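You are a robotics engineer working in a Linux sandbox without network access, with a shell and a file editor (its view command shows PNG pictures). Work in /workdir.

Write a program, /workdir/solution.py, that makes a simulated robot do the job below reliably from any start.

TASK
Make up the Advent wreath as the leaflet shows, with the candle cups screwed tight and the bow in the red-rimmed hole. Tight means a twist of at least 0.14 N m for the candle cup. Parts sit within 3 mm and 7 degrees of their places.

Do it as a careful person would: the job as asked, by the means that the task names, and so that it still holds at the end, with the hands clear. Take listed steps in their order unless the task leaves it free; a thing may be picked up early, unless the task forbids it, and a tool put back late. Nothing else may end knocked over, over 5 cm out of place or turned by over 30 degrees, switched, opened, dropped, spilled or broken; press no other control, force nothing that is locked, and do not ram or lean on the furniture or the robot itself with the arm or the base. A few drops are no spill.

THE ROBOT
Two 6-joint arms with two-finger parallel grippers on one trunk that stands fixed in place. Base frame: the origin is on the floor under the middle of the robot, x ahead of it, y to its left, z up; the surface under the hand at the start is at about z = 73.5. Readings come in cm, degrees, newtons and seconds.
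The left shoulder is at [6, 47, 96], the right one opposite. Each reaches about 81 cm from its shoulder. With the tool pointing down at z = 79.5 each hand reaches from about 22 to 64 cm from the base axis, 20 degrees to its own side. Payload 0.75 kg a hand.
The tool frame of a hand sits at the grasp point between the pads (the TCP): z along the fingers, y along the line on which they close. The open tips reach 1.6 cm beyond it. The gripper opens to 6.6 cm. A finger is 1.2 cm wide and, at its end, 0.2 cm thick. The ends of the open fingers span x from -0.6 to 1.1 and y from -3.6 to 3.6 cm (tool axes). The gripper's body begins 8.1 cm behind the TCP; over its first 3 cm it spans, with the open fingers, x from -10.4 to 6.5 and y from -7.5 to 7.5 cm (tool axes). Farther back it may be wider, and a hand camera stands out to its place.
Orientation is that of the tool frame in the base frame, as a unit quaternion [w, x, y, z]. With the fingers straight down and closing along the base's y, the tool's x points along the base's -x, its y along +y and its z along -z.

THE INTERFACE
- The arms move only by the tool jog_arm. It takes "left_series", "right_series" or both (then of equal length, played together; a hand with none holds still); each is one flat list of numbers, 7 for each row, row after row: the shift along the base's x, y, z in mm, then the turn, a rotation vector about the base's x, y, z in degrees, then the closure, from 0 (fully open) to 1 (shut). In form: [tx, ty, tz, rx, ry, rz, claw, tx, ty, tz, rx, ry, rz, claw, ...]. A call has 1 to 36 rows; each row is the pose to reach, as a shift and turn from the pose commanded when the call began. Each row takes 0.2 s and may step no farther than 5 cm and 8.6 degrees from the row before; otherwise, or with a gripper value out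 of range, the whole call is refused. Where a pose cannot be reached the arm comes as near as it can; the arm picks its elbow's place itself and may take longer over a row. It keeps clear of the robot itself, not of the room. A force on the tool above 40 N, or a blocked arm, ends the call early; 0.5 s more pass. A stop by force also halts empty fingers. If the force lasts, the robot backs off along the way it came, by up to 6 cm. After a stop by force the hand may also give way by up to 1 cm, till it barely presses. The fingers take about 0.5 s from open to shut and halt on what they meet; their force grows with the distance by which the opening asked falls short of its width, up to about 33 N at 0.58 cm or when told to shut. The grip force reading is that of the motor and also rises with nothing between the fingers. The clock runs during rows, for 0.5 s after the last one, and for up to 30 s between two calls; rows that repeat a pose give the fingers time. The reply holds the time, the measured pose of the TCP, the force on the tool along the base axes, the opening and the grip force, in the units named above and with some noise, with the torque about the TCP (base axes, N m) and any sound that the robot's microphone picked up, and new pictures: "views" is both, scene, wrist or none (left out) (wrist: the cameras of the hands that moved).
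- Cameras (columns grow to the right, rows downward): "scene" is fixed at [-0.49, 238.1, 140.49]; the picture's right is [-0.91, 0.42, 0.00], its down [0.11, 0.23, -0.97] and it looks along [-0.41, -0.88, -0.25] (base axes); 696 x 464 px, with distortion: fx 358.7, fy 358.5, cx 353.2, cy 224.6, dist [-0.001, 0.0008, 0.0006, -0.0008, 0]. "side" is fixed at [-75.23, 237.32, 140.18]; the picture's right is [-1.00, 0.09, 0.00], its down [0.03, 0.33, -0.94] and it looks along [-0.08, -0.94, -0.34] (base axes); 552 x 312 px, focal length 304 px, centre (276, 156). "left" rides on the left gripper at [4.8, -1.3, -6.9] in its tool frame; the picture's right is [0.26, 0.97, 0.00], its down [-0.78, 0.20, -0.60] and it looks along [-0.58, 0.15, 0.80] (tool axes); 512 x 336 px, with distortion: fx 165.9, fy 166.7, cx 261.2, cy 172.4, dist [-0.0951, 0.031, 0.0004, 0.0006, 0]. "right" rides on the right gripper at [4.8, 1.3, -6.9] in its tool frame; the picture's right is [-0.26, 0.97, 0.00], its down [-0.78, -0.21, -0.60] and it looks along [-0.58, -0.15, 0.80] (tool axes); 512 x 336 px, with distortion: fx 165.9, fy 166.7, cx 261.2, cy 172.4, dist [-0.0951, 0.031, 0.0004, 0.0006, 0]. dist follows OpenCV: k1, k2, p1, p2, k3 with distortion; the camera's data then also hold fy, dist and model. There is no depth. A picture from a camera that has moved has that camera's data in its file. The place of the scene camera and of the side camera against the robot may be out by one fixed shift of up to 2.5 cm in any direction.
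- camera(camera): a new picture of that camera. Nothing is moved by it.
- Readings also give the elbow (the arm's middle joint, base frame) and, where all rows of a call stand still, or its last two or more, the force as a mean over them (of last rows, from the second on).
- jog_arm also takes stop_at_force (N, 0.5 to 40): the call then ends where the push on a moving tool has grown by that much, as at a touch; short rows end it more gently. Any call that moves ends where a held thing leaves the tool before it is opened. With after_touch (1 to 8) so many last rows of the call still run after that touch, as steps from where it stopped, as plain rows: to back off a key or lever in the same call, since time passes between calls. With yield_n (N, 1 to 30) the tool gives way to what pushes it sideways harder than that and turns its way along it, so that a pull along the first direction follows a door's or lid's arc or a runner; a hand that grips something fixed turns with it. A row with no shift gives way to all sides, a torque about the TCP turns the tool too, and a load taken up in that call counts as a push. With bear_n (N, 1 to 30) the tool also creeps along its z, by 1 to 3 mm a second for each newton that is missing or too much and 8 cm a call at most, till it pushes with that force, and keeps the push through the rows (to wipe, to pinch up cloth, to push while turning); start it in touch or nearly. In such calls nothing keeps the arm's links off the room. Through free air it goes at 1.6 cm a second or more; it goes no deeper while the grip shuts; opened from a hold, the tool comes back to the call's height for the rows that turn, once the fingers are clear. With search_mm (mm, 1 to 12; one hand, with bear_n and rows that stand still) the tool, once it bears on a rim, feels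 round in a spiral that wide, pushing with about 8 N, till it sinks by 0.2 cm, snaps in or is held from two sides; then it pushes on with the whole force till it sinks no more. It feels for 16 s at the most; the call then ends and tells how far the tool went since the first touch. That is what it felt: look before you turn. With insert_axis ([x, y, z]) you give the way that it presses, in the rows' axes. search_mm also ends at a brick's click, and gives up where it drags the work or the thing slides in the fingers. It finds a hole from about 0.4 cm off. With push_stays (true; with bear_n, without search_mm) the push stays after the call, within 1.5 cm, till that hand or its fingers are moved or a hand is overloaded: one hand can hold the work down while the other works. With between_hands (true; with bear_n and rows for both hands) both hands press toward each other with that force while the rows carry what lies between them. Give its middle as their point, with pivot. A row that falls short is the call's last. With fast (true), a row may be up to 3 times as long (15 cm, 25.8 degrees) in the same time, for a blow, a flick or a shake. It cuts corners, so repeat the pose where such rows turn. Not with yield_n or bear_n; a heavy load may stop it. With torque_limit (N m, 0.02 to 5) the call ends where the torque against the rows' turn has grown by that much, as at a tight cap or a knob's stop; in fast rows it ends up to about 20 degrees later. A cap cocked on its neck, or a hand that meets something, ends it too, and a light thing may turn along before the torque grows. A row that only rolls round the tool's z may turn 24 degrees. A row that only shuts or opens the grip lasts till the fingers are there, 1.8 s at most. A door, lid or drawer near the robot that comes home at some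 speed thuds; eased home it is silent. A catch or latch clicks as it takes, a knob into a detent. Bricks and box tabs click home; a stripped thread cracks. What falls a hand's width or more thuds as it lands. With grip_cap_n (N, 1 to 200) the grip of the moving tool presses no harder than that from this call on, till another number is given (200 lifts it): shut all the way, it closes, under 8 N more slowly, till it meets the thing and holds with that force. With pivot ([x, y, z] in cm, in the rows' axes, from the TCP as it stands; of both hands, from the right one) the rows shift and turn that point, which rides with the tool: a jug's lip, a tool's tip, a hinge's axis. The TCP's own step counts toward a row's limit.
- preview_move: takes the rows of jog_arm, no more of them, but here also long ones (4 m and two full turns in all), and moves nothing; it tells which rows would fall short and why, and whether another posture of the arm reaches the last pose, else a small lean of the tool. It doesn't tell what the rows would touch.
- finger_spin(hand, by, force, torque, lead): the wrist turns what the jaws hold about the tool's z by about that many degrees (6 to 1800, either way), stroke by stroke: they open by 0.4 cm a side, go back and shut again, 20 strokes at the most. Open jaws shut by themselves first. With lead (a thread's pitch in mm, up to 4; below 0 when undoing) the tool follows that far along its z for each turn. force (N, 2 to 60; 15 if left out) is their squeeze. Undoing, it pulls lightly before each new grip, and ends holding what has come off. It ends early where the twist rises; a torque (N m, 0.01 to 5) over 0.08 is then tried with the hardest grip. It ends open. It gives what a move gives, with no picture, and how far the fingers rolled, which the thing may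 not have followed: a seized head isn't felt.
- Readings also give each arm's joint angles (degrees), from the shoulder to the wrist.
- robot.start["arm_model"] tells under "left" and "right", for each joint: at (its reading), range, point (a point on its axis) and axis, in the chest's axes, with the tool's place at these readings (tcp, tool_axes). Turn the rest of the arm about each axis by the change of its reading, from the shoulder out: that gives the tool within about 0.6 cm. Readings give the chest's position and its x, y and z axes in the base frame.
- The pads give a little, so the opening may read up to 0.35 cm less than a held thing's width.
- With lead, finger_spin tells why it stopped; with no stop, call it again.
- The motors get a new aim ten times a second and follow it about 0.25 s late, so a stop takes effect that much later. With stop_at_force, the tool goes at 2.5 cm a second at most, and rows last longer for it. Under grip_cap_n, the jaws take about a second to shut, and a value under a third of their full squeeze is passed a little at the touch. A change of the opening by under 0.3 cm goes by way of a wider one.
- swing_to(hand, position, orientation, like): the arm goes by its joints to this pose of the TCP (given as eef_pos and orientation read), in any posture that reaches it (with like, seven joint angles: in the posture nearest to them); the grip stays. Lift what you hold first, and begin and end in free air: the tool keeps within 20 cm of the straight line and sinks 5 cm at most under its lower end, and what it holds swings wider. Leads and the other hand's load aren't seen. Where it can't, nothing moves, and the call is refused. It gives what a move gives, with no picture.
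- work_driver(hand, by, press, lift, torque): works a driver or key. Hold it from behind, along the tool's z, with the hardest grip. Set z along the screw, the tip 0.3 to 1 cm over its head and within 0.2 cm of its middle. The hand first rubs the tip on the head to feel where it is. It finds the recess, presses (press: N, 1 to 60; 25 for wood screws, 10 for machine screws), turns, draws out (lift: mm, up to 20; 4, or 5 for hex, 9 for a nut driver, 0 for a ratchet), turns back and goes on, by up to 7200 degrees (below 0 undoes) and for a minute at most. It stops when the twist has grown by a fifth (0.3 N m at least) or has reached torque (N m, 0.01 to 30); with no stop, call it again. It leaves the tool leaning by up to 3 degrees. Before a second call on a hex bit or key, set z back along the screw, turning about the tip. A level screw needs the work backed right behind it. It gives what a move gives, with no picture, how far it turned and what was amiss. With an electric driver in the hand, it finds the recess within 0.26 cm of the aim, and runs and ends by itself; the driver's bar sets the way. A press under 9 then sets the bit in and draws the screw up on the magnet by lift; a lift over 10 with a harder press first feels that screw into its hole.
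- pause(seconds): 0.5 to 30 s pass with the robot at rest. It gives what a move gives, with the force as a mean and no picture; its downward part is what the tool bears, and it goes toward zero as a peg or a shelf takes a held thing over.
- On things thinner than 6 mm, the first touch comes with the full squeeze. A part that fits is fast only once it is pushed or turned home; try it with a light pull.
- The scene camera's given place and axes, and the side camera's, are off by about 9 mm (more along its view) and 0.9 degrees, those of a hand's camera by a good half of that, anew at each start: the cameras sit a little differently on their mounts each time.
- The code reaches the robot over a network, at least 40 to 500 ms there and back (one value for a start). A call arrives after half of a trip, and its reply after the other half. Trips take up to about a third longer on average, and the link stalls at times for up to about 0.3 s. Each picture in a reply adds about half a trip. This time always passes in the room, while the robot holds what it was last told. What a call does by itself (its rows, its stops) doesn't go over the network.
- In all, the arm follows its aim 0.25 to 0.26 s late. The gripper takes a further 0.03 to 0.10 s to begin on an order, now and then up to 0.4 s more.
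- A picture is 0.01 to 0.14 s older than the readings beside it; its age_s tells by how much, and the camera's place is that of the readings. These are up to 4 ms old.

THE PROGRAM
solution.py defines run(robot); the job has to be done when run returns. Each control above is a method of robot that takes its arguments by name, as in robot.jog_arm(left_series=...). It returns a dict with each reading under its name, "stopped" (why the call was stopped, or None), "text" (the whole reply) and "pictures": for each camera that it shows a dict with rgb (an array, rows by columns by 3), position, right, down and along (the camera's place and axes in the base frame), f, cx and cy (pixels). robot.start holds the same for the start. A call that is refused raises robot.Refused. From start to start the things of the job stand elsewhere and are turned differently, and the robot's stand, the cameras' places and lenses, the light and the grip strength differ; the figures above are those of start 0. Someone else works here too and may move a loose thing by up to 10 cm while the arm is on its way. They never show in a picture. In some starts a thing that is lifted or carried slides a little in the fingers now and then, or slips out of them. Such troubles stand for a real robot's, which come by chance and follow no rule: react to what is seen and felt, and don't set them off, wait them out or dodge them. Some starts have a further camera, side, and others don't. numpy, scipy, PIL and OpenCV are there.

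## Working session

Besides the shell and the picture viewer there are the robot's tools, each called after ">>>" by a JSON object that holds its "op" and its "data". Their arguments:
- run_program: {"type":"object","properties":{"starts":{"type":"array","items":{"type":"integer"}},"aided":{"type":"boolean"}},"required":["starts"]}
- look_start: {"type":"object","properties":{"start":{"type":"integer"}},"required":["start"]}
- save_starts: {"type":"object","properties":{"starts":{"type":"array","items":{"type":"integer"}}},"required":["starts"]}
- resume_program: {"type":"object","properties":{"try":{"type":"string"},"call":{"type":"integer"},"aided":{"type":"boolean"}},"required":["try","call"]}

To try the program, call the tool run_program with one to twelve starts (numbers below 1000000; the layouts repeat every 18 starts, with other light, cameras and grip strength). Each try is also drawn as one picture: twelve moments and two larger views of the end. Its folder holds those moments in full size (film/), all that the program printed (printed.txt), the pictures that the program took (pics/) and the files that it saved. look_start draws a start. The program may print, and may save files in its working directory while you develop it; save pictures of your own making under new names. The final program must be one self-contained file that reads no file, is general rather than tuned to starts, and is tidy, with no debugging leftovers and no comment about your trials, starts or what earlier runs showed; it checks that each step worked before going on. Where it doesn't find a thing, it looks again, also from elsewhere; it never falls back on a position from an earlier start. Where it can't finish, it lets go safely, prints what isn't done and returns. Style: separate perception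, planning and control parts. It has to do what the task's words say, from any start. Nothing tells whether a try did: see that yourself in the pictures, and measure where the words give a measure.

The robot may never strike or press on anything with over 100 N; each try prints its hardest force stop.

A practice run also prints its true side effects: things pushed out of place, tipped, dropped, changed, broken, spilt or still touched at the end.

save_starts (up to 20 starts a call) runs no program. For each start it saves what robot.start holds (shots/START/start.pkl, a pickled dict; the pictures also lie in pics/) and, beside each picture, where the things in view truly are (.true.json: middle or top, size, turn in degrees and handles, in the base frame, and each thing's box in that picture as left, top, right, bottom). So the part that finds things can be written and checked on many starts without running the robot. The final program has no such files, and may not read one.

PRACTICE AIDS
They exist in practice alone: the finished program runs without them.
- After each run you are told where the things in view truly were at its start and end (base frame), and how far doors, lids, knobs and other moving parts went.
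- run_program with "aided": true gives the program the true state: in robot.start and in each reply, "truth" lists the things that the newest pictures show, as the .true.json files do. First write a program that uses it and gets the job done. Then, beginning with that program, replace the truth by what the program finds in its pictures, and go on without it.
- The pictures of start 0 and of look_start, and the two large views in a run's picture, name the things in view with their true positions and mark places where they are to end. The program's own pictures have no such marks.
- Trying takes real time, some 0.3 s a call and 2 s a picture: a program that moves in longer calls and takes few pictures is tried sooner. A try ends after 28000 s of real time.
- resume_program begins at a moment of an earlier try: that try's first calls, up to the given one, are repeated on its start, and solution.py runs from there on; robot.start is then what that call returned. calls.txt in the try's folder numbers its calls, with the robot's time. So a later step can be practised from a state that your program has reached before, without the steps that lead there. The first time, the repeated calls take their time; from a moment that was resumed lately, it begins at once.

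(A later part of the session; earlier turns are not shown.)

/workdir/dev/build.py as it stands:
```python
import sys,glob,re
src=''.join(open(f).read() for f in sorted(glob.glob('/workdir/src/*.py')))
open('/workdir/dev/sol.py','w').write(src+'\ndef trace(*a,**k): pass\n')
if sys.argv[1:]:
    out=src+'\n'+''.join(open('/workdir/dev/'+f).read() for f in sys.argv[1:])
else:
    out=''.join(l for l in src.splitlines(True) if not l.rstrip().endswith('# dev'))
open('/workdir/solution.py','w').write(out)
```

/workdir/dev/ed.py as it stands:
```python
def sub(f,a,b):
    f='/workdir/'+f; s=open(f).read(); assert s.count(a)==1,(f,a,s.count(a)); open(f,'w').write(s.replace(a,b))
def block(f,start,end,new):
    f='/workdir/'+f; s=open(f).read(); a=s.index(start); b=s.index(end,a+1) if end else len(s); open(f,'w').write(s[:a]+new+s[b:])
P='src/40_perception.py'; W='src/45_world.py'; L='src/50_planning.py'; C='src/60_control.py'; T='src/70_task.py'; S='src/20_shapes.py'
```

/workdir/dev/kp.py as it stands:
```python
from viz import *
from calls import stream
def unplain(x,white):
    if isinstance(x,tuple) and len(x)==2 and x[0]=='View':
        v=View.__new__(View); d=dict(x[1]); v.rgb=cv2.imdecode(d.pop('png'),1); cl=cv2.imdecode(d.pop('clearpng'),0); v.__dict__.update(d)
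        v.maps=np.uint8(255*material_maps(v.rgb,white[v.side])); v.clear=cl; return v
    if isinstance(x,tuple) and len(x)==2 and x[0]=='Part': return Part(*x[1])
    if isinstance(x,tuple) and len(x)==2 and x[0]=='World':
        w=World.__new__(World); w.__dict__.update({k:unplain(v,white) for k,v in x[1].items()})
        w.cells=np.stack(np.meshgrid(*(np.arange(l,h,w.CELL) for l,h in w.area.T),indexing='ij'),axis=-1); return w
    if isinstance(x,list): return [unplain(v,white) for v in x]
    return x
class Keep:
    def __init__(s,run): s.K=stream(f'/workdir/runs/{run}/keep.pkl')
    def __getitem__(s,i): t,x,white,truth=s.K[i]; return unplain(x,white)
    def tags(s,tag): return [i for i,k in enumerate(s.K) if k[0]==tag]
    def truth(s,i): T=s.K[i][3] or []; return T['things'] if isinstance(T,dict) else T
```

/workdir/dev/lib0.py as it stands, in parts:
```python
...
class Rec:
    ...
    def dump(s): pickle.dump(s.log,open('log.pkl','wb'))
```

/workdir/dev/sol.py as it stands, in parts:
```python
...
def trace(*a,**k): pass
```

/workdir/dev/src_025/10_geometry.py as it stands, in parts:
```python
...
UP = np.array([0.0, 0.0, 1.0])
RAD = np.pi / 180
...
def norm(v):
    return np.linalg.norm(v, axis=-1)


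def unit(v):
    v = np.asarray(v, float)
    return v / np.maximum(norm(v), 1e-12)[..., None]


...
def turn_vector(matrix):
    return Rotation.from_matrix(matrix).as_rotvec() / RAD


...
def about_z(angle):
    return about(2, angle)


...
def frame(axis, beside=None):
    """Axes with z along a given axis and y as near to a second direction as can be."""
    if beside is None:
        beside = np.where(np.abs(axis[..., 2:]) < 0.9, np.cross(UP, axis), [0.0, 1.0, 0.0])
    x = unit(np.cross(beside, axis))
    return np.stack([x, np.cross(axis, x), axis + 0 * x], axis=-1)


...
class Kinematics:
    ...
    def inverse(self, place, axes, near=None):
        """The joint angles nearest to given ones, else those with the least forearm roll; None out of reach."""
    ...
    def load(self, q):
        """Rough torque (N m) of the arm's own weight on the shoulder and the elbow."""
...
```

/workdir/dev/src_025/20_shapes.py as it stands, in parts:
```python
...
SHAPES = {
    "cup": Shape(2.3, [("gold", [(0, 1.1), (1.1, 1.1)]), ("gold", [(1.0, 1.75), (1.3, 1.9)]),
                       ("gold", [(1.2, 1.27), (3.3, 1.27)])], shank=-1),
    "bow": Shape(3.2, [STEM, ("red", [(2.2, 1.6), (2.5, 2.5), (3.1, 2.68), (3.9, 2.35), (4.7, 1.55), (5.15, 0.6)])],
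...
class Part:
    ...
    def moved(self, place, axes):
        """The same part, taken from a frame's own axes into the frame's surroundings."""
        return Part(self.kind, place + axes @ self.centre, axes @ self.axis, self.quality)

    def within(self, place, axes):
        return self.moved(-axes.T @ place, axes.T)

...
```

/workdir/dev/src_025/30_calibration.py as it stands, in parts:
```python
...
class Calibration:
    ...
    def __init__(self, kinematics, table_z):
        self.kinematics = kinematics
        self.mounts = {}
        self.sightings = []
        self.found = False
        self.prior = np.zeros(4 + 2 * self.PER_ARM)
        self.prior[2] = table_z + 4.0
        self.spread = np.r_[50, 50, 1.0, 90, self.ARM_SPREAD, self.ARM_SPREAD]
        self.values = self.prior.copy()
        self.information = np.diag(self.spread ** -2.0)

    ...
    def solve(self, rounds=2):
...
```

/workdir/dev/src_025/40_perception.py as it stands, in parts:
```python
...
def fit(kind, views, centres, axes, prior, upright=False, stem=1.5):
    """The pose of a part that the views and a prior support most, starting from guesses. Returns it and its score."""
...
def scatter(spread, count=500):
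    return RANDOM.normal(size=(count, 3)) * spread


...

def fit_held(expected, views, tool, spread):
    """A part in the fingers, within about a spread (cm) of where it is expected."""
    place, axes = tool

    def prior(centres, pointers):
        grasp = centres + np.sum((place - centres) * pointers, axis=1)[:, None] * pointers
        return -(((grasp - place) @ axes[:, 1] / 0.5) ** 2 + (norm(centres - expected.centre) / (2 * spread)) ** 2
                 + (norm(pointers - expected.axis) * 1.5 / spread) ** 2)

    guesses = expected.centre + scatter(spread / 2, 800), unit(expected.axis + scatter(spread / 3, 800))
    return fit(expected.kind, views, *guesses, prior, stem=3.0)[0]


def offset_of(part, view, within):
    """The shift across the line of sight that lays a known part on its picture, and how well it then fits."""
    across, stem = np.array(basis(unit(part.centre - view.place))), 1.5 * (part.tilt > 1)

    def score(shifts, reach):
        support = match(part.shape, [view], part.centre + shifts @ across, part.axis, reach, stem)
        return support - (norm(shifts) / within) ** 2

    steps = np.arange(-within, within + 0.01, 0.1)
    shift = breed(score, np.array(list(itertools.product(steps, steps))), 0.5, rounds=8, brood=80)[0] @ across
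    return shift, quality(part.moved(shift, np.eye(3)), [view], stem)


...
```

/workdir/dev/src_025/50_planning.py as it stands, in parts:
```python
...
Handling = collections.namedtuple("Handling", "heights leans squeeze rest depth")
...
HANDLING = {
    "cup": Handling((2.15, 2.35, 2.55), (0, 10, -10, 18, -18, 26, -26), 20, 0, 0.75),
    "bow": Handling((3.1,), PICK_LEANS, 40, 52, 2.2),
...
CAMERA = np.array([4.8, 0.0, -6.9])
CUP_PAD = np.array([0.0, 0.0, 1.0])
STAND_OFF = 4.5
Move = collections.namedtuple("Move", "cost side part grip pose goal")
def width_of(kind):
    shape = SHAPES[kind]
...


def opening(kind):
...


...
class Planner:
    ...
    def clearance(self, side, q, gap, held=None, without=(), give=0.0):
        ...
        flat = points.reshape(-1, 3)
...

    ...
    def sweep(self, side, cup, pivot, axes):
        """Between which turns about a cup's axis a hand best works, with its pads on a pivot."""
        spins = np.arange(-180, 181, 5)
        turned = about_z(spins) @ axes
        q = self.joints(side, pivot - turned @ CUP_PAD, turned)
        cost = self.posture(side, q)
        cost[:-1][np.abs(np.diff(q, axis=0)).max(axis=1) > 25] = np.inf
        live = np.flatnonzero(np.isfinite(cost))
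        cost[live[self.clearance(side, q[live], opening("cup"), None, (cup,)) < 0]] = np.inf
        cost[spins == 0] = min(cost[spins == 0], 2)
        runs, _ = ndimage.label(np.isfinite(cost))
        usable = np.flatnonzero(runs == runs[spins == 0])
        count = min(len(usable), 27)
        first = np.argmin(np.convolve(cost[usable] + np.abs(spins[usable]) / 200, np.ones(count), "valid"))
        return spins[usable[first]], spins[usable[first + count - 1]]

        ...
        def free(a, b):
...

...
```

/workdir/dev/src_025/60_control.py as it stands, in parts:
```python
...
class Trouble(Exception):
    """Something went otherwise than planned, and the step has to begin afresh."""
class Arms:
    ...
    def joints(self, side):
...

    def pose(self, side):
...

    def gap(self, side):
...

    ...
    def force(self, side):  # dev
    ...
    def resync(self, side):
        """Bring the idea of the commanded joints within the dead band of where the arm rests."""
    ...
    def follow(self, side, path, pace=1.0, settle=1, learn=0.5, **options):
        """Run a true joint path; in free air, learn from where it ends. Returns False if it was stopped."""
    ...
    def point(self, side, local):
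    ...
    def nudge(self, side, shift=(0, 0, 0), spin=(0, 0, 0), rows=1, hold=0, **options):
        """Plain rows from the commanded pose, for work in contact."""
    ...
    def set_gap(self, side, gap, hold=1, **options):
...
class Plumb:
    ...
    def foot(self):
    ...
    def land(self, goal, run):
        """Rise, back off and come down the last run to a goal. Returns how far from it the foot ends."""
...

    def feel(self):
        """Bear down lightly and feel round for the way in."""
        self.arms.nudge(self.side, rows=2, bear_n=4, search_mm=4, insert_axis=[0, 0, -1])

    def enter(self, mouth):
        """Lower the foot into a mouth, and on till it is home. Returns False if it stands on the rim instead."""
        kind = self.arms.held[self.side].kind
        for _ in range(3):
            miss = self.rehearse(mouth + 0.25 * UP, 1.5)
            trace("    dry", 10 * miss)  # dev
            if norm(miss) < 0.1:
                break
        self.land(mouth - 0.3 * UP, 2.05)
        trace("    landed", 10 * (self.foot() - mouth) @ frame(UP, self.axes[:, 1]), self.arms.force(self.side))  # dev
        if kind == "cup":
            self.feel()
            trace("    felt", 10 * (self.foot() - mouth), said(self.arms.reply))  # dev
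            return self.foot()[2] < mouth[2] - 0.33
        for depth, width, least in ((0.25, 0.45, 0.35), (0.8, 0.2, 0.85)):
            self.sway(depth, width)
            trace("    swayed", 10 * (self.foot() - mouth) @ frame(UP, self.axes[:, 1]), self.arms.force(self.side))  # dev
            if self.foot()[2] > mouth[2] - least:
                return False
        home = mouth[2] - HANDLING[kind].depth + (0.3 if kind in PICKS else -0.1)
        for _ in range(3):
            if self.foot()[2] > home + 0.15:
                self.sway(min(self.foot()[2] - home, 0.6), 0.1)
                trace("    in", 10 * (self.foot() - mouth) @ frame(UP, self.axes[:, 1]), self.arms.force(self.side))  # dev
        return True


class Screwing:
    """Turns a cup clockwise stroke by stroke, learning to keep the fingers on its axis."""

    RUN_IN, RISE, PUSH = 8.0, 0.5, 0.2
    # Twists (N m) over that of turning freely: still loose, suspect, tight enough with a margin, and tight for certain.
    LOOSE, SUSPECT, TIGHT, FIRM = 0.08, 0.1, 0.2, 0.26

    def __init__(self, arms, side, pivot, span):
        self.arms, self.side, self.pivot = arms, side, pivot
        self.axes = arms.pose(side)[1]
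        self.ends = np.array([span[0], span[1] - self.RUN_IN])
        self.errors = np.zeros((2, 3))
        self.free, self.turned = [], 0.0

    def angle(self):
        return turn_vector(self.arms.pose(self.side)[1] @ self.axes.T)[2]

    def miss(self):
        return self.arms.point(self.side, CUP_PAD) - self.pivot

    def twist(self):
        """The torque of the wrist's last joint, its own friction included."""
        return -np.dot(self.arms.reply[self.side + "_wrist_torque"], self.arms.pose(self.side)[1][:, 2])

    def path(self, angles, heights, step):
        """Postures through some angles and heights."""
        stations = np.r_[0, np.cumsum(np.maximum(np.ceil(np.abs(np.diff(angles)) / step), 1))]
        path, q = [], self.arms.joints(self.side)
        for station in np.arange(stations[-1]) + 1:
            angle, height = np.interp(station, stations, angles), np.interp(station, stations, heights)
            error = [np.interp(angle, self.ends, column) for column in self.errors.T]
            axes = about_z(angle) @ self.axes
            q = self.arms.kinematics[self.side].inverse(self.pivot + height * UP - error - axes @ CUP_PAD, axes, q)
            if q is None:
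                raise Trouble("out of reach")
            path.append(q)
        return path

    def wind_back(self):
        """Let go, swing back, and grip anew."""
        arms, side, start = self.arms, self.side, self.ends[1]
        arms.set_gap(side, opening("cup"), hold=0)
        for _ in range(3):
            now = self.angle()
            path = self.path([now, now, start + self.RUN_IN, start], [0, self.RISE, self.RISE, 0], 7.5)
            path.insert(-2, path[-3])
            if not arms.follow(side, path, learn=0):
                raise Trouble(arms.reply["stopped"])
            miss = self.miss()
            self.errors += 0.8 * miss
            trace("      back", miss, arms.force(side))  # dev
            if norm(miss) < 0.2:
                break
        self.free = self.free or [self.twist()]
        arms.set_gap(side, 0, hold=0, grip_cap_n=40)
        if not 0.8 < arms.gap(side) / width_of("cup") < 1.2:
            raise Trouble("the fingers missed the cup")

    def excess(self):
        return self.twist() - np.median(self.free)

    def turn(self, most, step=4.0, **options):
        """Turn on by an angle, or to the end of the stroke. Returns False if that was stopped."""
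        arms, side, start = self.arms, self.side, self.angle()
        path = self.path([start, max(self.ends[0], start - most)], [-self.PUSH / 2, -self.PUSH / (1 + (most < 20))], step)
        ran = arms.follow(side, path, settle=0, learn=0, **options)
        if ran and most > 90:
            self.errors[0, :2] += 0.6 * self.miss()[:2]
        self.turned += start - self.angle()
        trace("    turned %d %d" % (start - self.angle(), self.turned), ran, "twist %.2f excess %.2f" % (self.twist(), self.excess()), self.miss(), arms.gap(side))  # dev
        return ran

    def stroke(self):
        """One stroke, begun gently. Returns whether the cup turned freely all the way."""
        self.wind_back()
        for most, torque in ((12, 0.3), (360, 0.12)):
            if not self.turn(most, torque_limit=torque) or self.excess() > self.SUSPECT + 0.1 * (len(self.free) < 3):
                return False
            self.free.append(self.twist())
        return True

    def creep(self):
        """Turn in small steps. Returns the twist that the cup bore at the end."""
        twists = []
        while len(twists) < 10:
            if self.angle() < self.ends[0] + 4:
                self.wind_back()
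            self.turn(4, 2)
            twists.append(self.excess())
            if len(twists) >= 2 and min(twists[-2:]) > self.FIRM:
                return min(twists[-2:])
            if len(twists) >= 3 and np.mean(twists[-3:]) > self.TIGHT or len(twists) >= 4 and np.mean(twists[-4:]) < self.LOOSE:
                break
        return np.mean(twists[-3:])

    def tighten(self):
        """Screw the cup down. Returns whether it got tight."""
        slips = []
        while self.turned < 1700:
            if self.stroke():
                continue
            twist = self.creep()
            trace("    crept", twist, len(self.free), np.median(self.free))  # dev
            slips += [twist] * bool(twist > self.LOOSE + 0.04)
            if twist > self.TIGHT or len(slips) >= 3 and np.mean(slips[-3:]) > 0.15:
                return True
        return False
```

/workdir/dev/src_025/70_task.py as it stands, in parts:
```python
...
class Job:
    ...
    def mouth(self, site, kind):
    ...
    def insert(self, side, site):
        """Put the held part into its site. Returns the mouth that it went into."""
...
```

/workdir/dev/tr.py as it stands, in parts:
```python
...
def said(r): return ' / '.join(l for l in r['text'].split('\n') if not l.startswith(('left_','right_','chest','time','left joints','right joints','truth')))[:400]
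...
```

```bash
cd /workdir/dev; export OMP_NUM_THREADS=1; n=$(grep -n "span" ../runs/025_start18/dev.log | tail -1 | cut -d: -f1); sed -n "$((n-12)),$((n+22))p" ../runs/025_start18/dev.log | grep -v travel | sed -E 's/ +/ /g' | cut -c1-170; cd ..; python3 dev/tw.py 025 | cut -c1-260 | head -60
```

```text
[354] gap 2.57 18.80 
[360] site [-0.04 -0.02 -0.02] [ 0.15 0.12 -0.04] [1. 0.77] [40.8 -4.43 77.72] -3.43 #33
[360] held foot [-0.07 0.17 -0.1 ] tilt 3.20 q 0.83 offset [-0.03 0.01 -0.09] #34
[363] site [-0.06 -0.02 -0.03] [ 0.08 0.04 -0.04] [1.01 0.76] [40.9 -4.41 77.72] -3.48 #35
[363] held foot [ 0.02 -0.16 0.12] tilt 2.50 q 0.79 offset [-0.05 0. -0.08] #36
[364] dry [-0.1 0.42 0.84] 
[365] landed [-0.56 -0.85 -2.79] [ 1.4 -2.3 2.7] 
[366] felt [ 0.3 -0.67 -4.42] the left tool went since the first touch: [-0.03, 0.08, -0.08] 
[368] span [-65. 57.] lean 21.20 [-0.21 -0.08 -0.03] [ 66.51 42. 77.33 -23.28 65.37 106.99] 
[370] back [-0.53 0.72 -0.03] [ 7.9 -11.1 1.4] 
[371] back [-0.37 -0.01 0.01] [ 4.9 -6.5 -1. ] 
[372] back [-0.06 -0.11 -0.09] [ 7.8 -14.6 -1.2] 
[374] turned 11 11 True twist 0.17 excess 0.06 [-0.22 -0.17 0.01] 2.52 
[375] !! stopped in row 11 (left hand): the torque grew by the amount asked; the commanded pose is now the measured one 
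[375] turned 37 49 False twist -0.18 excess -0.31 [-0.34 -0.14 -0. ] 2.52 
[376] turned 1 51 True twist 0.42 excess 0.29 [-0.27 -0.23 -0.02] 2.52 
[377] turned 2 53 True twist 0.31 excess 0.17 [-0.28 -0.23 -0.02] 2.52 
[378] turned 1 54 True twist 0.31 excess 0.18 [-0.28 -0.22 -0.02] 2.52 
[378] crept 0.21 2 0.13 
[381] confirm [-0.21 -0.38 0.54] 0.88 ([32.7, 4.5, 79.3], -41.0, 0) ([40.7, -4.4, 76.3], -93.0, 0) #37
[381] STEP 0 bow 
[381] TIME 1430 1096 cpu 88 
[384] inspect bow [ 29.53 -33.59 77.9 ] [ 0.11 0.05 -0.11] 0 0.84 #38
[384] move right 1.70 0.15 [0.09 0. 0.37] [-0.62 0. -0.79] None 
[385] pregrasp [ 0.03 -0.03 0.03] 0.70 #39
[387] at [-0.06 0. 0.02] [1.4 1.7 3.2] 
[388] gap 5.30 33.10 
18 8 ln6 free 0.07 732:-.05 744:.09 855:-.03 866:.07 977:-.02 989:.07 1099:.18 1102:.27 1105:.29 => 0.27 79.1
18 5 ln20 free 0.09 782:.07 793:-.01 894:.01 905:.02 1005:-.03 1016:.02 1089x:-.26 1090:.43 1092:.43 => 0.43 79.1
18 12 ln7 free 0.11 1113:.06 1221:.01 1233:.04 1342:-.11 1355:.04 1463:.06 1474x:-.41 1477:.29 1479:.36 => 0.29 79.1
18 1 ln21 free 0.13 11:.06 49x:-.31 51:.29 53:.17 54:.18 => 0.21 79.3
19 8 ln26 free 0.10 778:.08 789:-.08 885:.01 897:-.00 993:.02 1005:.09 1081x:-.24 1084:.41 1087:.36 => 0.36 76.0
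19 5 ln0 free 0.13 730:-.02 742:-.00 852:.00 864:-.02 974:-.06 986:-.03 1085x:-.40 1087:.37 1090:.45 => 0.37 79.1
19 12 ln5 free 0.11 729:-.04 741:-.00 851:.01 863:-.02 972:-.03 984:.02 1092x:-.31 1094:.29 1096:.40 => 0.29 79.1
19 1 ln5 free 0.18 859:-.00 968:-.01 980:.02 1089:-.00 1101:.03 1153x:-.44 1154:.18 1155:.25 1156:.20 => 0.21 79.1
20 8 ln0 free 0.15 813:-.00 924:.03 935:.03 1045:-.01 1057:.00 1167:.15 1170:.22 1172:.36 1174:.33 => 0.33 79.1
20 5 ln6 free 0.13 729:-.01 741:-.00 851:.05 862:-.03 972:-.01 983:-.03 1091x:-.18 1093:.37 1095:.38 => 0.37 79.1
20 12 ln26 free 0.04 858:-.12 869:-.01 980:.03 992:.05 1103:-.00 1114:.03 1191x:-.31 1194:.37 1196:.35 => 0.35 79.1
20 12 ln0 free 0.10 10:.38 14:.13 17:.43 20:.30 => 0.30 79.1
20 1 ln0 free 0.14 620:.05 730:.00 742:-.03 851:-.07 863:-.02 955x:-.40 957:.20 959:.34 961:.42 => 0.34 79.1
21 8 ln4 free 0.11 745:-.00 856:-.04 868:.01 978:-.02 990:.02 1093x:-.43 1096:.23 1098:.38 1101:.37 => 0.37 79.1
21 5 ln4 free 0.11 741:.06 850:.00 862:-.00 972:.01 984:.02 1093:.14 1096:.24 1100:.17 1103:.24 => 0.22 76.0
21 12 ln15 free 0.07 1102:.10 1105:.01 1109:.08 1112:-.02 1116:.04 1127:.01 1184x:-.23 1186:.33 1189:.31 => 0.31 79.1
21 1 ln13 free 0.10 730:.00 742:.01 852:.01 864:-.02 973:.03 985:.00 1094:.34 1097:.37 1100:.33 => 0.33 79.1
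21 1 ln0 free 0.08 11:.35 14:.09 18:.17 21:.26 24:.30 => 0.24 79.1
22 8 ln26 free 0.06 101x:-.12 104:.17 108:.08 111:.06 114:.09 118:.11 121:.16 124:.30 128:.23 => 0.23 79.1
22 5 ln5 free 0.12 852:.02 864:-.04 974:.01 986:-.04 1095:.15 1099:.19 1102:.20 1106:.20 1109:.22 => 0.21 79.1
22 12 ln21 free -0.03 873:-.02 886:-.03 995:-.01 1008:-.01 1119:.00 1131:.14 1136:.21 1140:.24 1144:.18 => 0.21 79.1
22 1 ln4 free 0.15 853:.04 863:.02 974:.02 985:.01 1081x:-.35 1082:.17 1083:.26 1085:.14 1086:.23 => 0.21 79.1
23 8 ln3 free 0.12 742:.05 853:.01 865:.01 976:-.05 988:.06 1093x:-.42 1096:.20 1098:.30 1100:.42 => 0.30 79.1
23 5 ln10 free 0.09 742:-.00 852:-.07 864:.03 973:-.04 985:.04 1093x:-.43 1095:.19 1097:.28 1099:.29 => 0.28 79.1
23 12 ln12 free 0.08 993:-.09 1005:-.04 1076:-.02 1088:.08 1159:.02 1171:-.01 1213x:-.32 1216:.26 1218:.33 => 0.26 79.1
23 1 ln11 free 0.07 976:-.05 980:-.04 985:-.01 989:-.03 1001:-.05 1080x:-.31 1082:.28 1084:.25 1087:.27 => 0.27 79.1
24 8 ln4 free 0.15 744:.00 853:-.04 866:-.04 975:-.00 987:.01 1097:.19 1100:.26 1104:.23 1107:.38 => 0.29 79.1
24 5 ln3 free 0.11 744:.08 756:.02 866:.05 877:-.03 987:.04 999:-.01 1084x:-.32 1085:.48 1087:.49 => 0.48 79.1
24 12 ln6 free 0.13 728:-.05 740:-.02 849:-.02 861:.02 971:-.08 982:.04 1088x:-.31 1088:.44 1089:.42 => 0.42 79.1
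24 1 ln4 free 0.14 730:.08 742:-.06 852:.05 864:-.04 973:.01 985:-.07 1088x:-.33 1089:.36 1091:.40 => 0.36 79.1
25 8 ln12 free -0.01 742:.02 852:-.02 864:-.05 973:.01 985:.02 1095:.20 1098:.26 1102:.28 1106:.21 => 0.25 79.1
25 5 ln2 free 0.11 742:.00 852:-.02 863:-.03 973:.02 985:.00 1087x:-.30 1089:.20 1091:.26 1093:.24 => 0.23 79.1
25 12 ln0 free 0.11 121:.02 133:-.00 242:.17 246:.08 249:.10 253:.15 257:.19 260:.21 264:.20 => 0.20 79.1
25 1 ln5 free 0.13 1190:.15 1194:.21 1206:-.09 1228x:-.39 1231:.05 1234:.14 1236:.25 1240:.01 1241:.56 => 0.27 79.1
25 1 ln0 free 0.12 11:.25 14:.25 17:.17 21:.18 => 0.20 79.1
26 8 ln4 free 0.09 743:.06 854:-.03 865:.08 975:-.02 987:.06 1097:.17 1101:.22 1104:.27 1107:.26 => 0.26 79.1
26 5 ln2 free 0.12 741:-.01 851:-.01 863:-.02 972:.05 984:.01 1093:.18 1096:.27 1100:.23 1103:.30 => 0.27 79.1
26 12 ln15 free 0.06 1060:-.01 1142:-.01 1154:.07 1235:.01 1247:-.03 1324x:-.33 1327:.25 1329:.30 1332:.25 => 0.27 79.1
26 1 ln7 free 0.13 728:.01 740:.02 850:.02 861:.04 971:.01 983:-.01 1091x:-.21 1094:.47 1097:.38 => 0.38 79.1
27 8 ln5 free 0.11 854:.05 866:.02 977:.01 988:-.03 1099:.08 1110:.14 1113:.22 1117:.22 1120:.23 => 0.22 79.1
27 5 ln5 free 0.12 732:-.01 744:.02 855:-.03 867:-.01 977:.00 989:-.01 1096x:-.25 1099:.27 1102:.27 => 0.27 79.1
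27 12 ln7 free 0.14 851:-.08 863:.01 973:-.02 985:.05 1094:.09 1106:.16 1109:.20 1113:.23 1116:.20 => 0.21 79.1
27 1 ln15 free 0.20 1112:.15 1116:.22 1119:.13 1123:.08 1127:.09 1139:.09 1179x:-.53 1180:.53 1181:.54 => 0.53 79.1
28 8 ln9 free 0.12 1452:.33 1455:.20 1459:-.01 1463:.03 1466:.11 1470:.04 1480:.29 1483:.45 1486:.32 => 0.32 79.1
28 5 ln4 free 0.14 730:.04 743:-.01 853:.01 865:.00 974:-.00 986:-.01 1080x:-.29 1082:.36 1084:.28 => 0.28 79.1
28 12 ln1 free 0.13 741:.00 851:.01 863:.01 972:-.01 984:.00 1093:.20 1097:.26 1100:.25 1103:.29 => 0.27 79.1
28 1 ln1 free 0.15 979:.02 981:-.03 984:-.01 987:-.05 998:.01 1109:.21 1112:.21 1114:.31 1117:.29 => 0.29 79.1
30 8 ln23 free -0.12 901:-.03 914:-.05 1015:-.02 1027:.02 1128:.02 1140:-.03 1190x:.04 1194:.40 1198:.32 => 0.32 79.1
30 5 ln7 free 0.19 849:-.03 862:-.06 970:.05 984:.03 1092:.04 1104:.19 1109:.28 1114:.25 1118:.35 => 0.29 79.1
30 12 ln0 free 0.12 11:.09 21x:-.31 23:.44 25:.45 => 0.44 79.1
30 1 ln0 free 0.13 733:.02 745:-.01 855:.04 866:.05 977:.03 989:-.03 1096x:-.28 1098:.38 1100:.33 => 0.33 79.1
```

```bash
cd /workdir; export OMP_NUM_THREADS=1; cat dev/pi.py | head -30; python3 dev/pi.py 025 | cut -c1-900
```

```text
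import re,sys,glob,numpy as np
def nums(l,k=1): return np.array(re.findall(r'\[([^\]]*)\]',l)[k].split(),float)
for f in sorted(glob.glob(f'/workdir/runs/{sys.argv[1]}_*/dev.log')):
    out=[]; kind=''; last=None
    for l in open(f):
        if 'STEP' in l:
            kind=l.split()[3]
            if kind!='cup': out.append('|'+kind[:2]+l.split()[2]+':' if last!=l.split()[2:4] else '/')
            last=l.split()[2:4]
        if kind=='cup': continue
        if '  move ' in l: out.append(l.split()[2][0].upper()+('' if 'None' in l else '*'))
        if '  held ' in l: out.append('.')
        if '  landed ' in l: out.append('v')
        if 'TROUBLE' in l: out.append('!'+''.join(w[0] for w in l.split()[2:8]))
        if 'confirm' in l: v=nums(l); q=float(l.split(']')[2].split()[0]); out.append('' if abs(v[2])<0.3 and q>0.4 and np.hypot(*v[:2])<0.3 else '(xy%.1f z%.1f q%.1f)'%(np.hypot(*v[:2]),v[2],q))
    print(f.split('/')[-2][9:],''.join(out))
18 |bo0:R.v|co9:R.v|co11:R.v|co4:R.v|co2:R*/L.v|go7:R.v|go6:R..v|re10:R..v|re3:R*/L.v|pu8:L*/R..v|pu5:L!tfmtp/L..v..v....v|pi12:L..v|pu1:L.v(xy0.1 z0.5 q0.8)/L.v(xy0.0 z0.6 q0.9)/
19 |bo0:L..v|co9:R..v|co11:R..v|co4:R*/L.v.v|co2:R*/L*/L*/L*/L*/L*/L.v|go7:R..v|go6:R*/L.v..v.v|re10:R.v|re3:R*/L..v|pu8:L.!tpsait/R...v|pu5:L.v|pi12:L...v|pu1:L.v
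20 |bo0:R..v(xy0.4 z-0.0 q0.7)|co9:R..v|co11:R.v|co4:R*/L.v.v..v|co2:!tpioor/R*!tfmtc/!tpioor/!tpioor/!tpioor/!tpioor/!tpioor/R*!tfmtc/R*/L.v(xy0.4 z-0.2 q0.6)|go7:!tginlt/R.v(xy0.3 z-0.4 q0.5)|go6:!ngtbf/!ngtbf/
21 |bo0:R...v|co9:R.v|co11:R.v|co4:R*/L.v.v..v|co2:R*/L..v|go7:R..v..v..v.!tgcbpi/L..v.v..v|go6:R*/L..v|re10:R.v|re3:R.v|pu8:L.v|pu5:L.v(xy0.3 z0.2 q0.9)|pi12:L.v|pu1:L.v
22 |bo0:R.v|co9:R*/R..v..v|co11:R*/R.v(xy0.5 z0.2 q0.6)/|co4:R*/L*/L*/L*/L*/L*/L.v|co2:R*/L.v|go7:R*/L..v.v..v|go6:R*/L.v|re10:R..v|re3:R*/L*/L.v|pu8:L.v|pu5:L.v.v.v|pi12:L..v|pu1:L.v(xy0.1 z0.4 q0.8)/
23 |bo0:R..v|co9:!tchm/R..v|co11:R*/R*/R.v..v|co4:R*/L..v|co2:R*/R*/L.v|go7:R.v|go6:R*/L..v|re10:R.v|re3:R..v|pu8:L.v|pu5:L.v|pi12:L..v..v.v|pu1:L..v
24 |bo0:R.v|co9:R..v|co11:R*/R*/R*/R..v|co4:R*/L.v|co2:R*/L.v|go7:R*/L.v|go6:R*/R..v|re10:R..v|re3:R*/L..v..v|pu8:L.v(xy0.4 z0.1 q0.8)|pu5:L.v|pi12:L.v(xy0.4 z0.2 q0.8)|pu1:L.v..v..v
25 |bo0:R..v|co9:R..v(xy0.3 z-0.2 q0.6)|co11:R..v|co4:R*/L..v(xy0.3 z-0.0 q0.7)|co2:R*/L.v..v|go7:!tpioor/!tpioor/!tpioor/!tpioor/!tpioor/!tpioor/!tpioor/!tpioor/!tpioor/!tpioor|go6:!tpioor/!tpioor/
26 |bo0:R.v|co9:R.v|co11:R..v|co4:R..v|co2:R*/L.v|go7:R..v|go6:R.v|re10:R.v|re3:R.v|pu8:L.v|pu5:L.v|pi12:L..v..v..v.v|pu1:L.v
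27 |bo0:R!tbhm/R.v|co9:R..v|co11:R*/R.v(xy0.4 z0.2 q0.6)|co4:R*/L.v|co2:!tchm/R*/L.v(xy0.5 z0.2 q0.4)|go7:R..v(xy0.6 z-0.1 q0.8)/|go6:R..v|re10:R..v|re3:R.!trcbpi/R..v.v|pu8:L.v(xy0.4 z0.3 q0.8)|pu5:L.!tpsait/L.v(xy0.1 z0.4 q0.8)|pi12:L..v.v..v..v.v..v.v..v|pu1:R...v....v..v.v.v....v.!tpwgi/L.v..v(xy0.1 z0.4 q0.7)
28 |bo0:R..v|co9:R..v(xy0.4 z-0.1 q0.5)|co11:R...v(xy0.1 z0.3 q0.4)|co4:R*/L*/L*/L!nwtmtr/L*/L..v.v|co2:R*/L..v|go7:!tginlt/R*/L..v|go6:R*/L..v|re10:R..v|re3:!trinlt/R*/L..v|pu8:L.v|pu5:L.v|pi12:L..v.v.v..v..v|pu1:L.v(xy0.2 z0.5 q0.9)/
30 |bo0:R..v|co9:R*/R.v|co11:R*/R*/L*/R.v|co4:R*/L*/L.v|co2:R*/!tchm/L.v|go7:R.!tgcbpi/R.v|go6:R*/L.v..v..v..v.v..v.!tgcbpi/L.v|re10:R*/R..v|re3:R*!nwtptr/L.v|pu8:L.v|pu5:L.v|pi12:L.v|pu1:!nwtmtl/L.v
```

```bash
cd /workdir/dev; export OMP_NUM_THREADS=1
python3 - <<'EOF'
from ed import *
sub(S,'''[("gold", [(0, 1.1), (1.1, 1.1)]), ("gold", [(1.0, 1.75), (1.3, 1.9)]),
                       ("gold", [(1.2, 1.27), (3.3, 1.27)])], shank=-1),''','''[("gold", [(0, 1.0), (0.95, 1.0)]), ("gold", [(0.87, 1.88), (1.05, 1.9)]),
                       ("gold", [(1.0, 1.32), (3.3, 1.32)])], shank=-1),''')
sub('src/30_calibration.py','table_z + 4.0','table_z + 3.95')
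sub('src/30_calibration.py','np.r_[50, 50, 1.0, 90','np.r_[50, 50, 0.12, 90')
EOF
python3 build.py tr.py; cat > hf.py <<'EOF'
from kp import *
import glob,re,sys,pickle,sol
def nums(l,k=1): return np.array(re.findall(r'\[([^\]]*)\]',l)[k].split(),float)
D=[]
for f in sorted(glob.glob('../runs/025_*')):
    run=f.split('/')[-1]; K=Keep(run); kind=''; cur=None
    for l in open(f+'/dev.log'):
        if 'STEP' in l: kind=l.split()[3]; cur=None
        if kind!='cup': continue
        if '  at ' in l: at=nums(l)
        if '  site ' in l: si=int(l.split('#')[1])
        if '  held ' in l:
            V,fd=K[int(l.split('#')[1])]; ex=K[si][2]
            if cur is None: cur=dict(run=run,at=at,plan=ex.within(*V[0].tool),M=[],felt=None); D.append(cur)
            for v in V: v.maps[[0,2,3,4,5,6,7,8,9]]=0
            if len(cur['M'])<3 or True: cur['M']=cur['M'][:1]+[(V,fd,int(l.split('#')[1]))] if cur['M'] else [(V,fd,int(l.split('#')[1]))]
        if '  felt ' in l: cur['felt']=nums(l)
        if '  span ' in l and cur: cur['in']=True
for d in D:
    for V,_,_ in d['M']:
        for v in V: v.maps=v.maps[:2].copy()
pickle.dump(D,open('/tmp/w/hf.pkl','wb')); print(len(D))
EOF
python3 hf.py
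```

```text
60
```

```bash
cd /workdir/dev; export OMP_NUM_THREADS=1; cat > hf2.py <<'EOF'
from kp import *
import pickle,sys
D=pickle.load(open('/tmp/w/hf.pkl','rb'))
def fit2(expected,views,tool,k):
    place,axes=tool; own=frame(expected.axis,axes[:,1])
    def prior(centres,pointers):
        shift=(centres-expected.centre)@own; tip=pointers@own
        return -k*(((centres-place)@axes[:,1]/0.1)**2+(pointers@axes[:,1]/0.02)**2+(shift[:,0]/0.6)**2+np.log1p((shift[:,2]/0.12)**2)+np.log1p((tip[:,0]/0.03)**2))
    guesses=expected.centre+scatter(0.3,800),unit(expected.axis+scatter(0.1,800))
    return fit('cup',views,*guesses,prior,stem=3.0)[0]
for k in map(float,sys.argv[1:]):
  R=[]
  for d in D:
    for j,(V,fd,i) in enumerate(d['M']):
        tool=V[0].tool; ex=d['plan'].moved(*tool); ex.centre=ex.centre-d['at'][2]*UP; own=frame(ex.axis,tool[1][:,1])
        f=fit2(ex,V,tool,k) if k>=0 else fd
        r=[*(10*(f.foot-ex.foot)@own),*((f.axis@own)[:2]/RAD),f.quality]
        fe=d['felt']+10*(f.foot-fd.foot) if d.get('in') and j==len(d['M'])-1 else np.full(3,np.nan)
        R.append(r+list(fe@own))
        if len(sys.argv)==2: print(d['run'][9:],i,np.round(R[-1],1))
  R=np.array(R); print(k,'med',np.nanmedian(R,0),'\n   sd',np.nanstd(R,0),flush=True)
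EOF
python3 hf2.py -1 0.01 0.3 1
```

```text
-1.0 med [-0.25  0.5   1.2  -2.71 -0.63  0.7  -0.45  0.21 -5.8 ] 
   sd [2.03 1.49 2.26 5.73 3.88 0.08 1.21 1.17 1.36]
0.01 med [-0.65  0.15  1.37  0.98  0.87  0.78 -1.06  0.13 -5.6 ] 
   sd [1.73 0.89 1.71 4.73 2.91 0.07 1.34 1.04 1.28]
0.3 med [-0.43  0.15  0.94  0.46 -0.06  0.77 -0.78  0.07 -5.75] 
   sd [1.38 0.4  1.45 2.64 0.46 0.08 1.3  0.77 1.31]
1.0 med [-0.17  0.08  0.61  0.21 -0.07  0.73 -0.24 -0.   -5.96] 
   sd [1.23 0.35 1.09 0.55 0.21 0.09 1.43 0.82 1.52]
```

```bash
cd /workdir/dev; export OMP_NUM_THREADS=1; python3 - <<'EOF'
from ed import *
block(C,'class Screwing:',None,'''class Screwing:
    """Turns a cup clockwise stroke by stroke, learning from each where its axis is."""

    RUN_IN, RISE, PUSH = 8.0, 0.5, 0.2
    THREAD = 1000.0
    # Twists (N m) over that of turning freely: still loose, suspect, tight, tight with a margin, and tight for certain.
    LOOSE, SUSPECT, ENOUGH, TIGHT, FIRM = 0.08, 0.11, 0.16, 0.2, 0.26

    def __init__(self, arms, side, pivot, span, turned):
        self.arms, self.side, self.pivot, self.turned = arms, side, pivot, turned
        self.axes = arms.pose(side)[1]
        self.ends = span[0], span[1] - self.RUN_IN
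        self.free = []

    def angle(self):
        return turn_vector(self.arms.pose(self.side)[1] @ self.axes.T)[2]

    def miss(self):
        return self.arms.point(self.side, CUP_PAD) - self.pivot

    def twist(self):
        """The torque of the wrist's last joint, its own friction included."""
        return -np.dot(self.arms.reply[self.side + "_wrist_torque"], self.arms.pose(self.side)[1][:, 2])

    def excess(self):
        return self.twist() - np.median(self.free)

    def path(self, angles, heights, step):
        """Postures through some angles and heights."""
        stations = np.r_[0, np.cumsum(np.maximum(np.ceil(np.abs(np.diff(angles)) / step), 1))]
        path, q = [], self.arms.joints(self.side)
        for station in np.arange(stations[-1]) + 1:
            axes = about_z(np.interp(station, stations, angles)) @ self.axes
            place = self.pivot + np.interp(station, stations, heights) * UP - axes @ CUP_PAD
            q = self.arms.kinematics[self.side].inverse(place, axes, q)
            if q is None:
                raise Trouble("out of reach")
            path.append(q)
        return path

    def wind_back(self):
        """Let go, swing back, and grip anew."""
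        arms, side, start = self.arms, self.side, self.ends[1]
        arms.set_gap(side, SWING_GAP, hold=0)
        if not self.free:
            arms.resync(side)
        for _ in range(4):
            now = self.angle()
            path = self.path([now, now, start + self.RUN_IN, start], [0, self.RISE, self.RISE, 0], 7.5)
            path.insert(-2, path[-3])
            ran = arms.follow(side, path, learn=0.7)
            trace("      back", ran, self.miss(), arms.force(side))  # dev
            if ran and norm(self.miss()) < 0.2:
                break
        if not ran or norm(self.miss()) > 0.45:
            raise Trouble("the fingers can't get round the cup")
        self.free.append(self.twist())
        arms.set_gap(side, 0, hold=0, grip_cap_n=40)
        if not 0.85 < arms.gap(side) / width_of("cup") < 1.15:
            raise Trouble("the fingers missed the cup")

    def turn(self, most, step=4.0, **options):
        """Turn on by an angle, or to the end of the stroke. Returns False if that was stopped."""
        start, before = self.angle(), self.miss()
        push = self.PUSH if most > 20 else self.PUSH / 2
        path = self.path([start, max(self.ends[0], start - most)], [-self.PUSH / 2, -push], step)
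        ran = self.arms.follow(self.side, path, settle=0, learn=0, **options)
        swept = self.angle() - start
        self.turned -= swept
        trace("    turned %d %d" % (-swept, self.turned), ran, "twist %.2f excess %.2f" % (self.twist(), self.excess()), before, self.miss(), self.arms.gap(self.side), self.pivot)  # dev
        if swept < -45:
            spin = about_z(swept)[:2, :2]
            axis = np.linalg.solve(np.eye(2) - spin, self.miss()[:2] - spin @ before[:2])
            self.pivot = self.pivot + np.r_[np.clip(0.5 * axis, -0.2, 0.2), 0]
        return ran

    def stroke(self):
        """One stroke, begun gently. Returns whether the cup turned freely all the way."""
        self.wind_back()
        for most, torque in ((12, 0.3), (360, 0.12)):
            if not self.turn(most, torque_limit=torque) or self.excess() > self.SUSPECT + 0.1 * (len(self.free) < 3):
                return False
            self.free.append(self.twist())
        return True

    def creep(self):
        """Turn in small steps. Returns the twist that the cup bore at the end."""
        twists = []
        while len(twists) < 10:
            if self.angle() < self.ends[0] + 4:
                self.wind_back()
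            self.turn(4, 2)
            twists.append(self.excess())
            if len(twists) >= 2 and min(twists[-2:]) > self.FIRM:
                return min(twists[-2:])
            if len(twists) >= 3 and np.mean(twists[-3:]) > self.TIGHT:
                break
            if len(twists) >= 4 and np.mean(twists[-4:]) < self.LOOSE:
                break
        return np.mean(twists[-3:])

    def tighten(self):
        """Screw the cup down till fresh grips in a row find it tight; more of them if that comes before the thread's
        end. Returns whether they did."""
        twists, limit = [], self.turned + 1.6 * self.THREAD
        while self.turned < limit:
            if twists:
                self.wind_back()
            elif self.stroke():
                continue
            twist = self.creep()
            trace("    crept", twist, len(self.free), np.median(self.free))  # dev
            twists = twists + [twist] if twist > self.SUSPECT else []
            spare = len(twists) - (2 if self.turned > self.THREAD else 5)
            if spare >= 0 and np.mean(twists[-2:]) > self.TIGHT or spare >= 2 and np.mean(twists[-4:]) > self.ENOUGH:
                return True
        return False
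''')
sub(C,'''    def feel(self):
        """Bear down lightly and feel round for the way in."""
        self.arms.nudge(self.side, rows=2, bear_n=4, search_mm=4, insert_axis=[0, 0, -1])
''','''    def feel(self, mouth):
        """Touch a stud's top with the cup's rim, then feel round for the way onto it. Returns whether the cup sank."""
        beside = 0.5 * frame(UP, self.axes[:, 1])[:, 1]
        top = mouth[2] + self.land(mouth + beside - 0.4 * UP, 1.6)[2] - 0.4
        trace("    touched", 10 * (self.foot() - mouth) @ frame(UP, self.axes[:, 1]))  # dev
        self.land(mouth - 0.3 * UP, 1.8)
        trace("    landed", 10 * (self.foot() - mouth) @ frame(UP, self.axes[:, 1]), self.arms.force(self.side))  # dev
        self.arms.nudge(self.side, rows=2, bear_n=4, search_mm=4, insert_axis=[0, 0, -1])
        trace("    felt", 10 * (self.foot() - mouth) @ frame(UP, self.axes[:, 1]), said(self.arms.reply))  # dev
        return self.foot()[2] < top - 0.27
''')
sub(C,'''        self.land(mouth - 0.3 * UP, 2.05)
        trace("    landed", 10 * (self.foot() - mouth) @ frame(UP, self.axes[:, 1]), self.arms.force(self.side))  # dev
        if kind == "cup":
            self.feel()
            trace("    felt", 10 * (self.foot() - mouth), said(self.arms.reply))  # dev
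            return self.foot()[2] < mouth[2] - 0.33
''','''        if kind == "cup":
            return self.feel(mouth)
        self.land(mouth - 0.3 * UP, 2.05)
        trace("    landed", 10 * (self.foot() - mouth) @ frame(UP, self.axes[:, 1]), self.arms.force(self.side))  # dev
''')
sub(C,'''        top = mouth[2] + self.land(mouth + beside - 0.4 * UP, 1.6)[2] - 0.4
''','''        self.land(mouth + beside - 0.4 * UP, 1.6)
        top = self.foot()[2]
''')
sub(L,'CUP_PAD = np.array([0.0, 0.0, 1.0])\n','CUP_PAD = np.array([0.12, 0.0, 1.0])\nSWING_GAP = 4.8\n')
sub(L,'self.clearance(side, q[live], opening("cup"), None, (cup,))','self.clearance(side, q[live], SWING_GAP, None, (cup,))')
sub(L,'Handling((2.15, 2.35, 2.55), (0, 10, -10, 18, -18, 26, -26), 20, 0, 0.75)','Handling((2.05, 2.25, 2.45), (0, 10, -10, 18, -18, 26, -26), 40, 0, 0.75)')
block(P,'def fit_held(','def offset_of(','''def fit_held(expected, views, tool, spread):
    """A part in the fingers, within about a spread (cm) of where it is expected. The flat pads set a cup straight
    between them, and it seldom shifts along its axis or leans."""
    place, axes = tool
    own = frame(expected.axis, axes[:, 1])

    def prior(centres, pointers):
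        grasp = centres + np.sum((place - centres) * pointers, axis=1)[:, None] * pointers
        aside, shift = (grasp - place) @ axes[:, 1], centres - expected.centre
        if expected.kind == "cup":
            return -((aside / 0.14) ** 2 + (pointers @ axes[:, 1] / 0.03) ** 2 + (shift @ own[:, 0] / spread) ** 2
                     + np.log1p((shift @ own[:, 2] / 0.12) ** 2) / 2 + np.log1p((pointers @ own[:, 0] / 0.03) ** 2) / 2)
        return -((aside / 0.5) ** 2 + (norm(shift) / (2 * spread)) ** 2
                 + (norm(pointers - expected.axis) * 1.5 / spread) ** 2)

    guesses = expected.centre + scatter(spread / 2, 800), unit(expected.axis + scatter(spread / 3, 800))
    return fit(expected.kind, views, *guesses, prior, stem=3.0)[0]


''')
EOF
grep -n "finger_hulls" ../src/*.py
```

```text
../src/40_perception.py:81:def finger_hulls(place, axes, gap):
../src/40_perception.py:89:    return covered(view, finger_hulls(*view.tool, view.gap))
../src/70_task.py:70:                              finger_hulls(*self.arms.pose(other(side)), self.arms.gap(other(side))))
```

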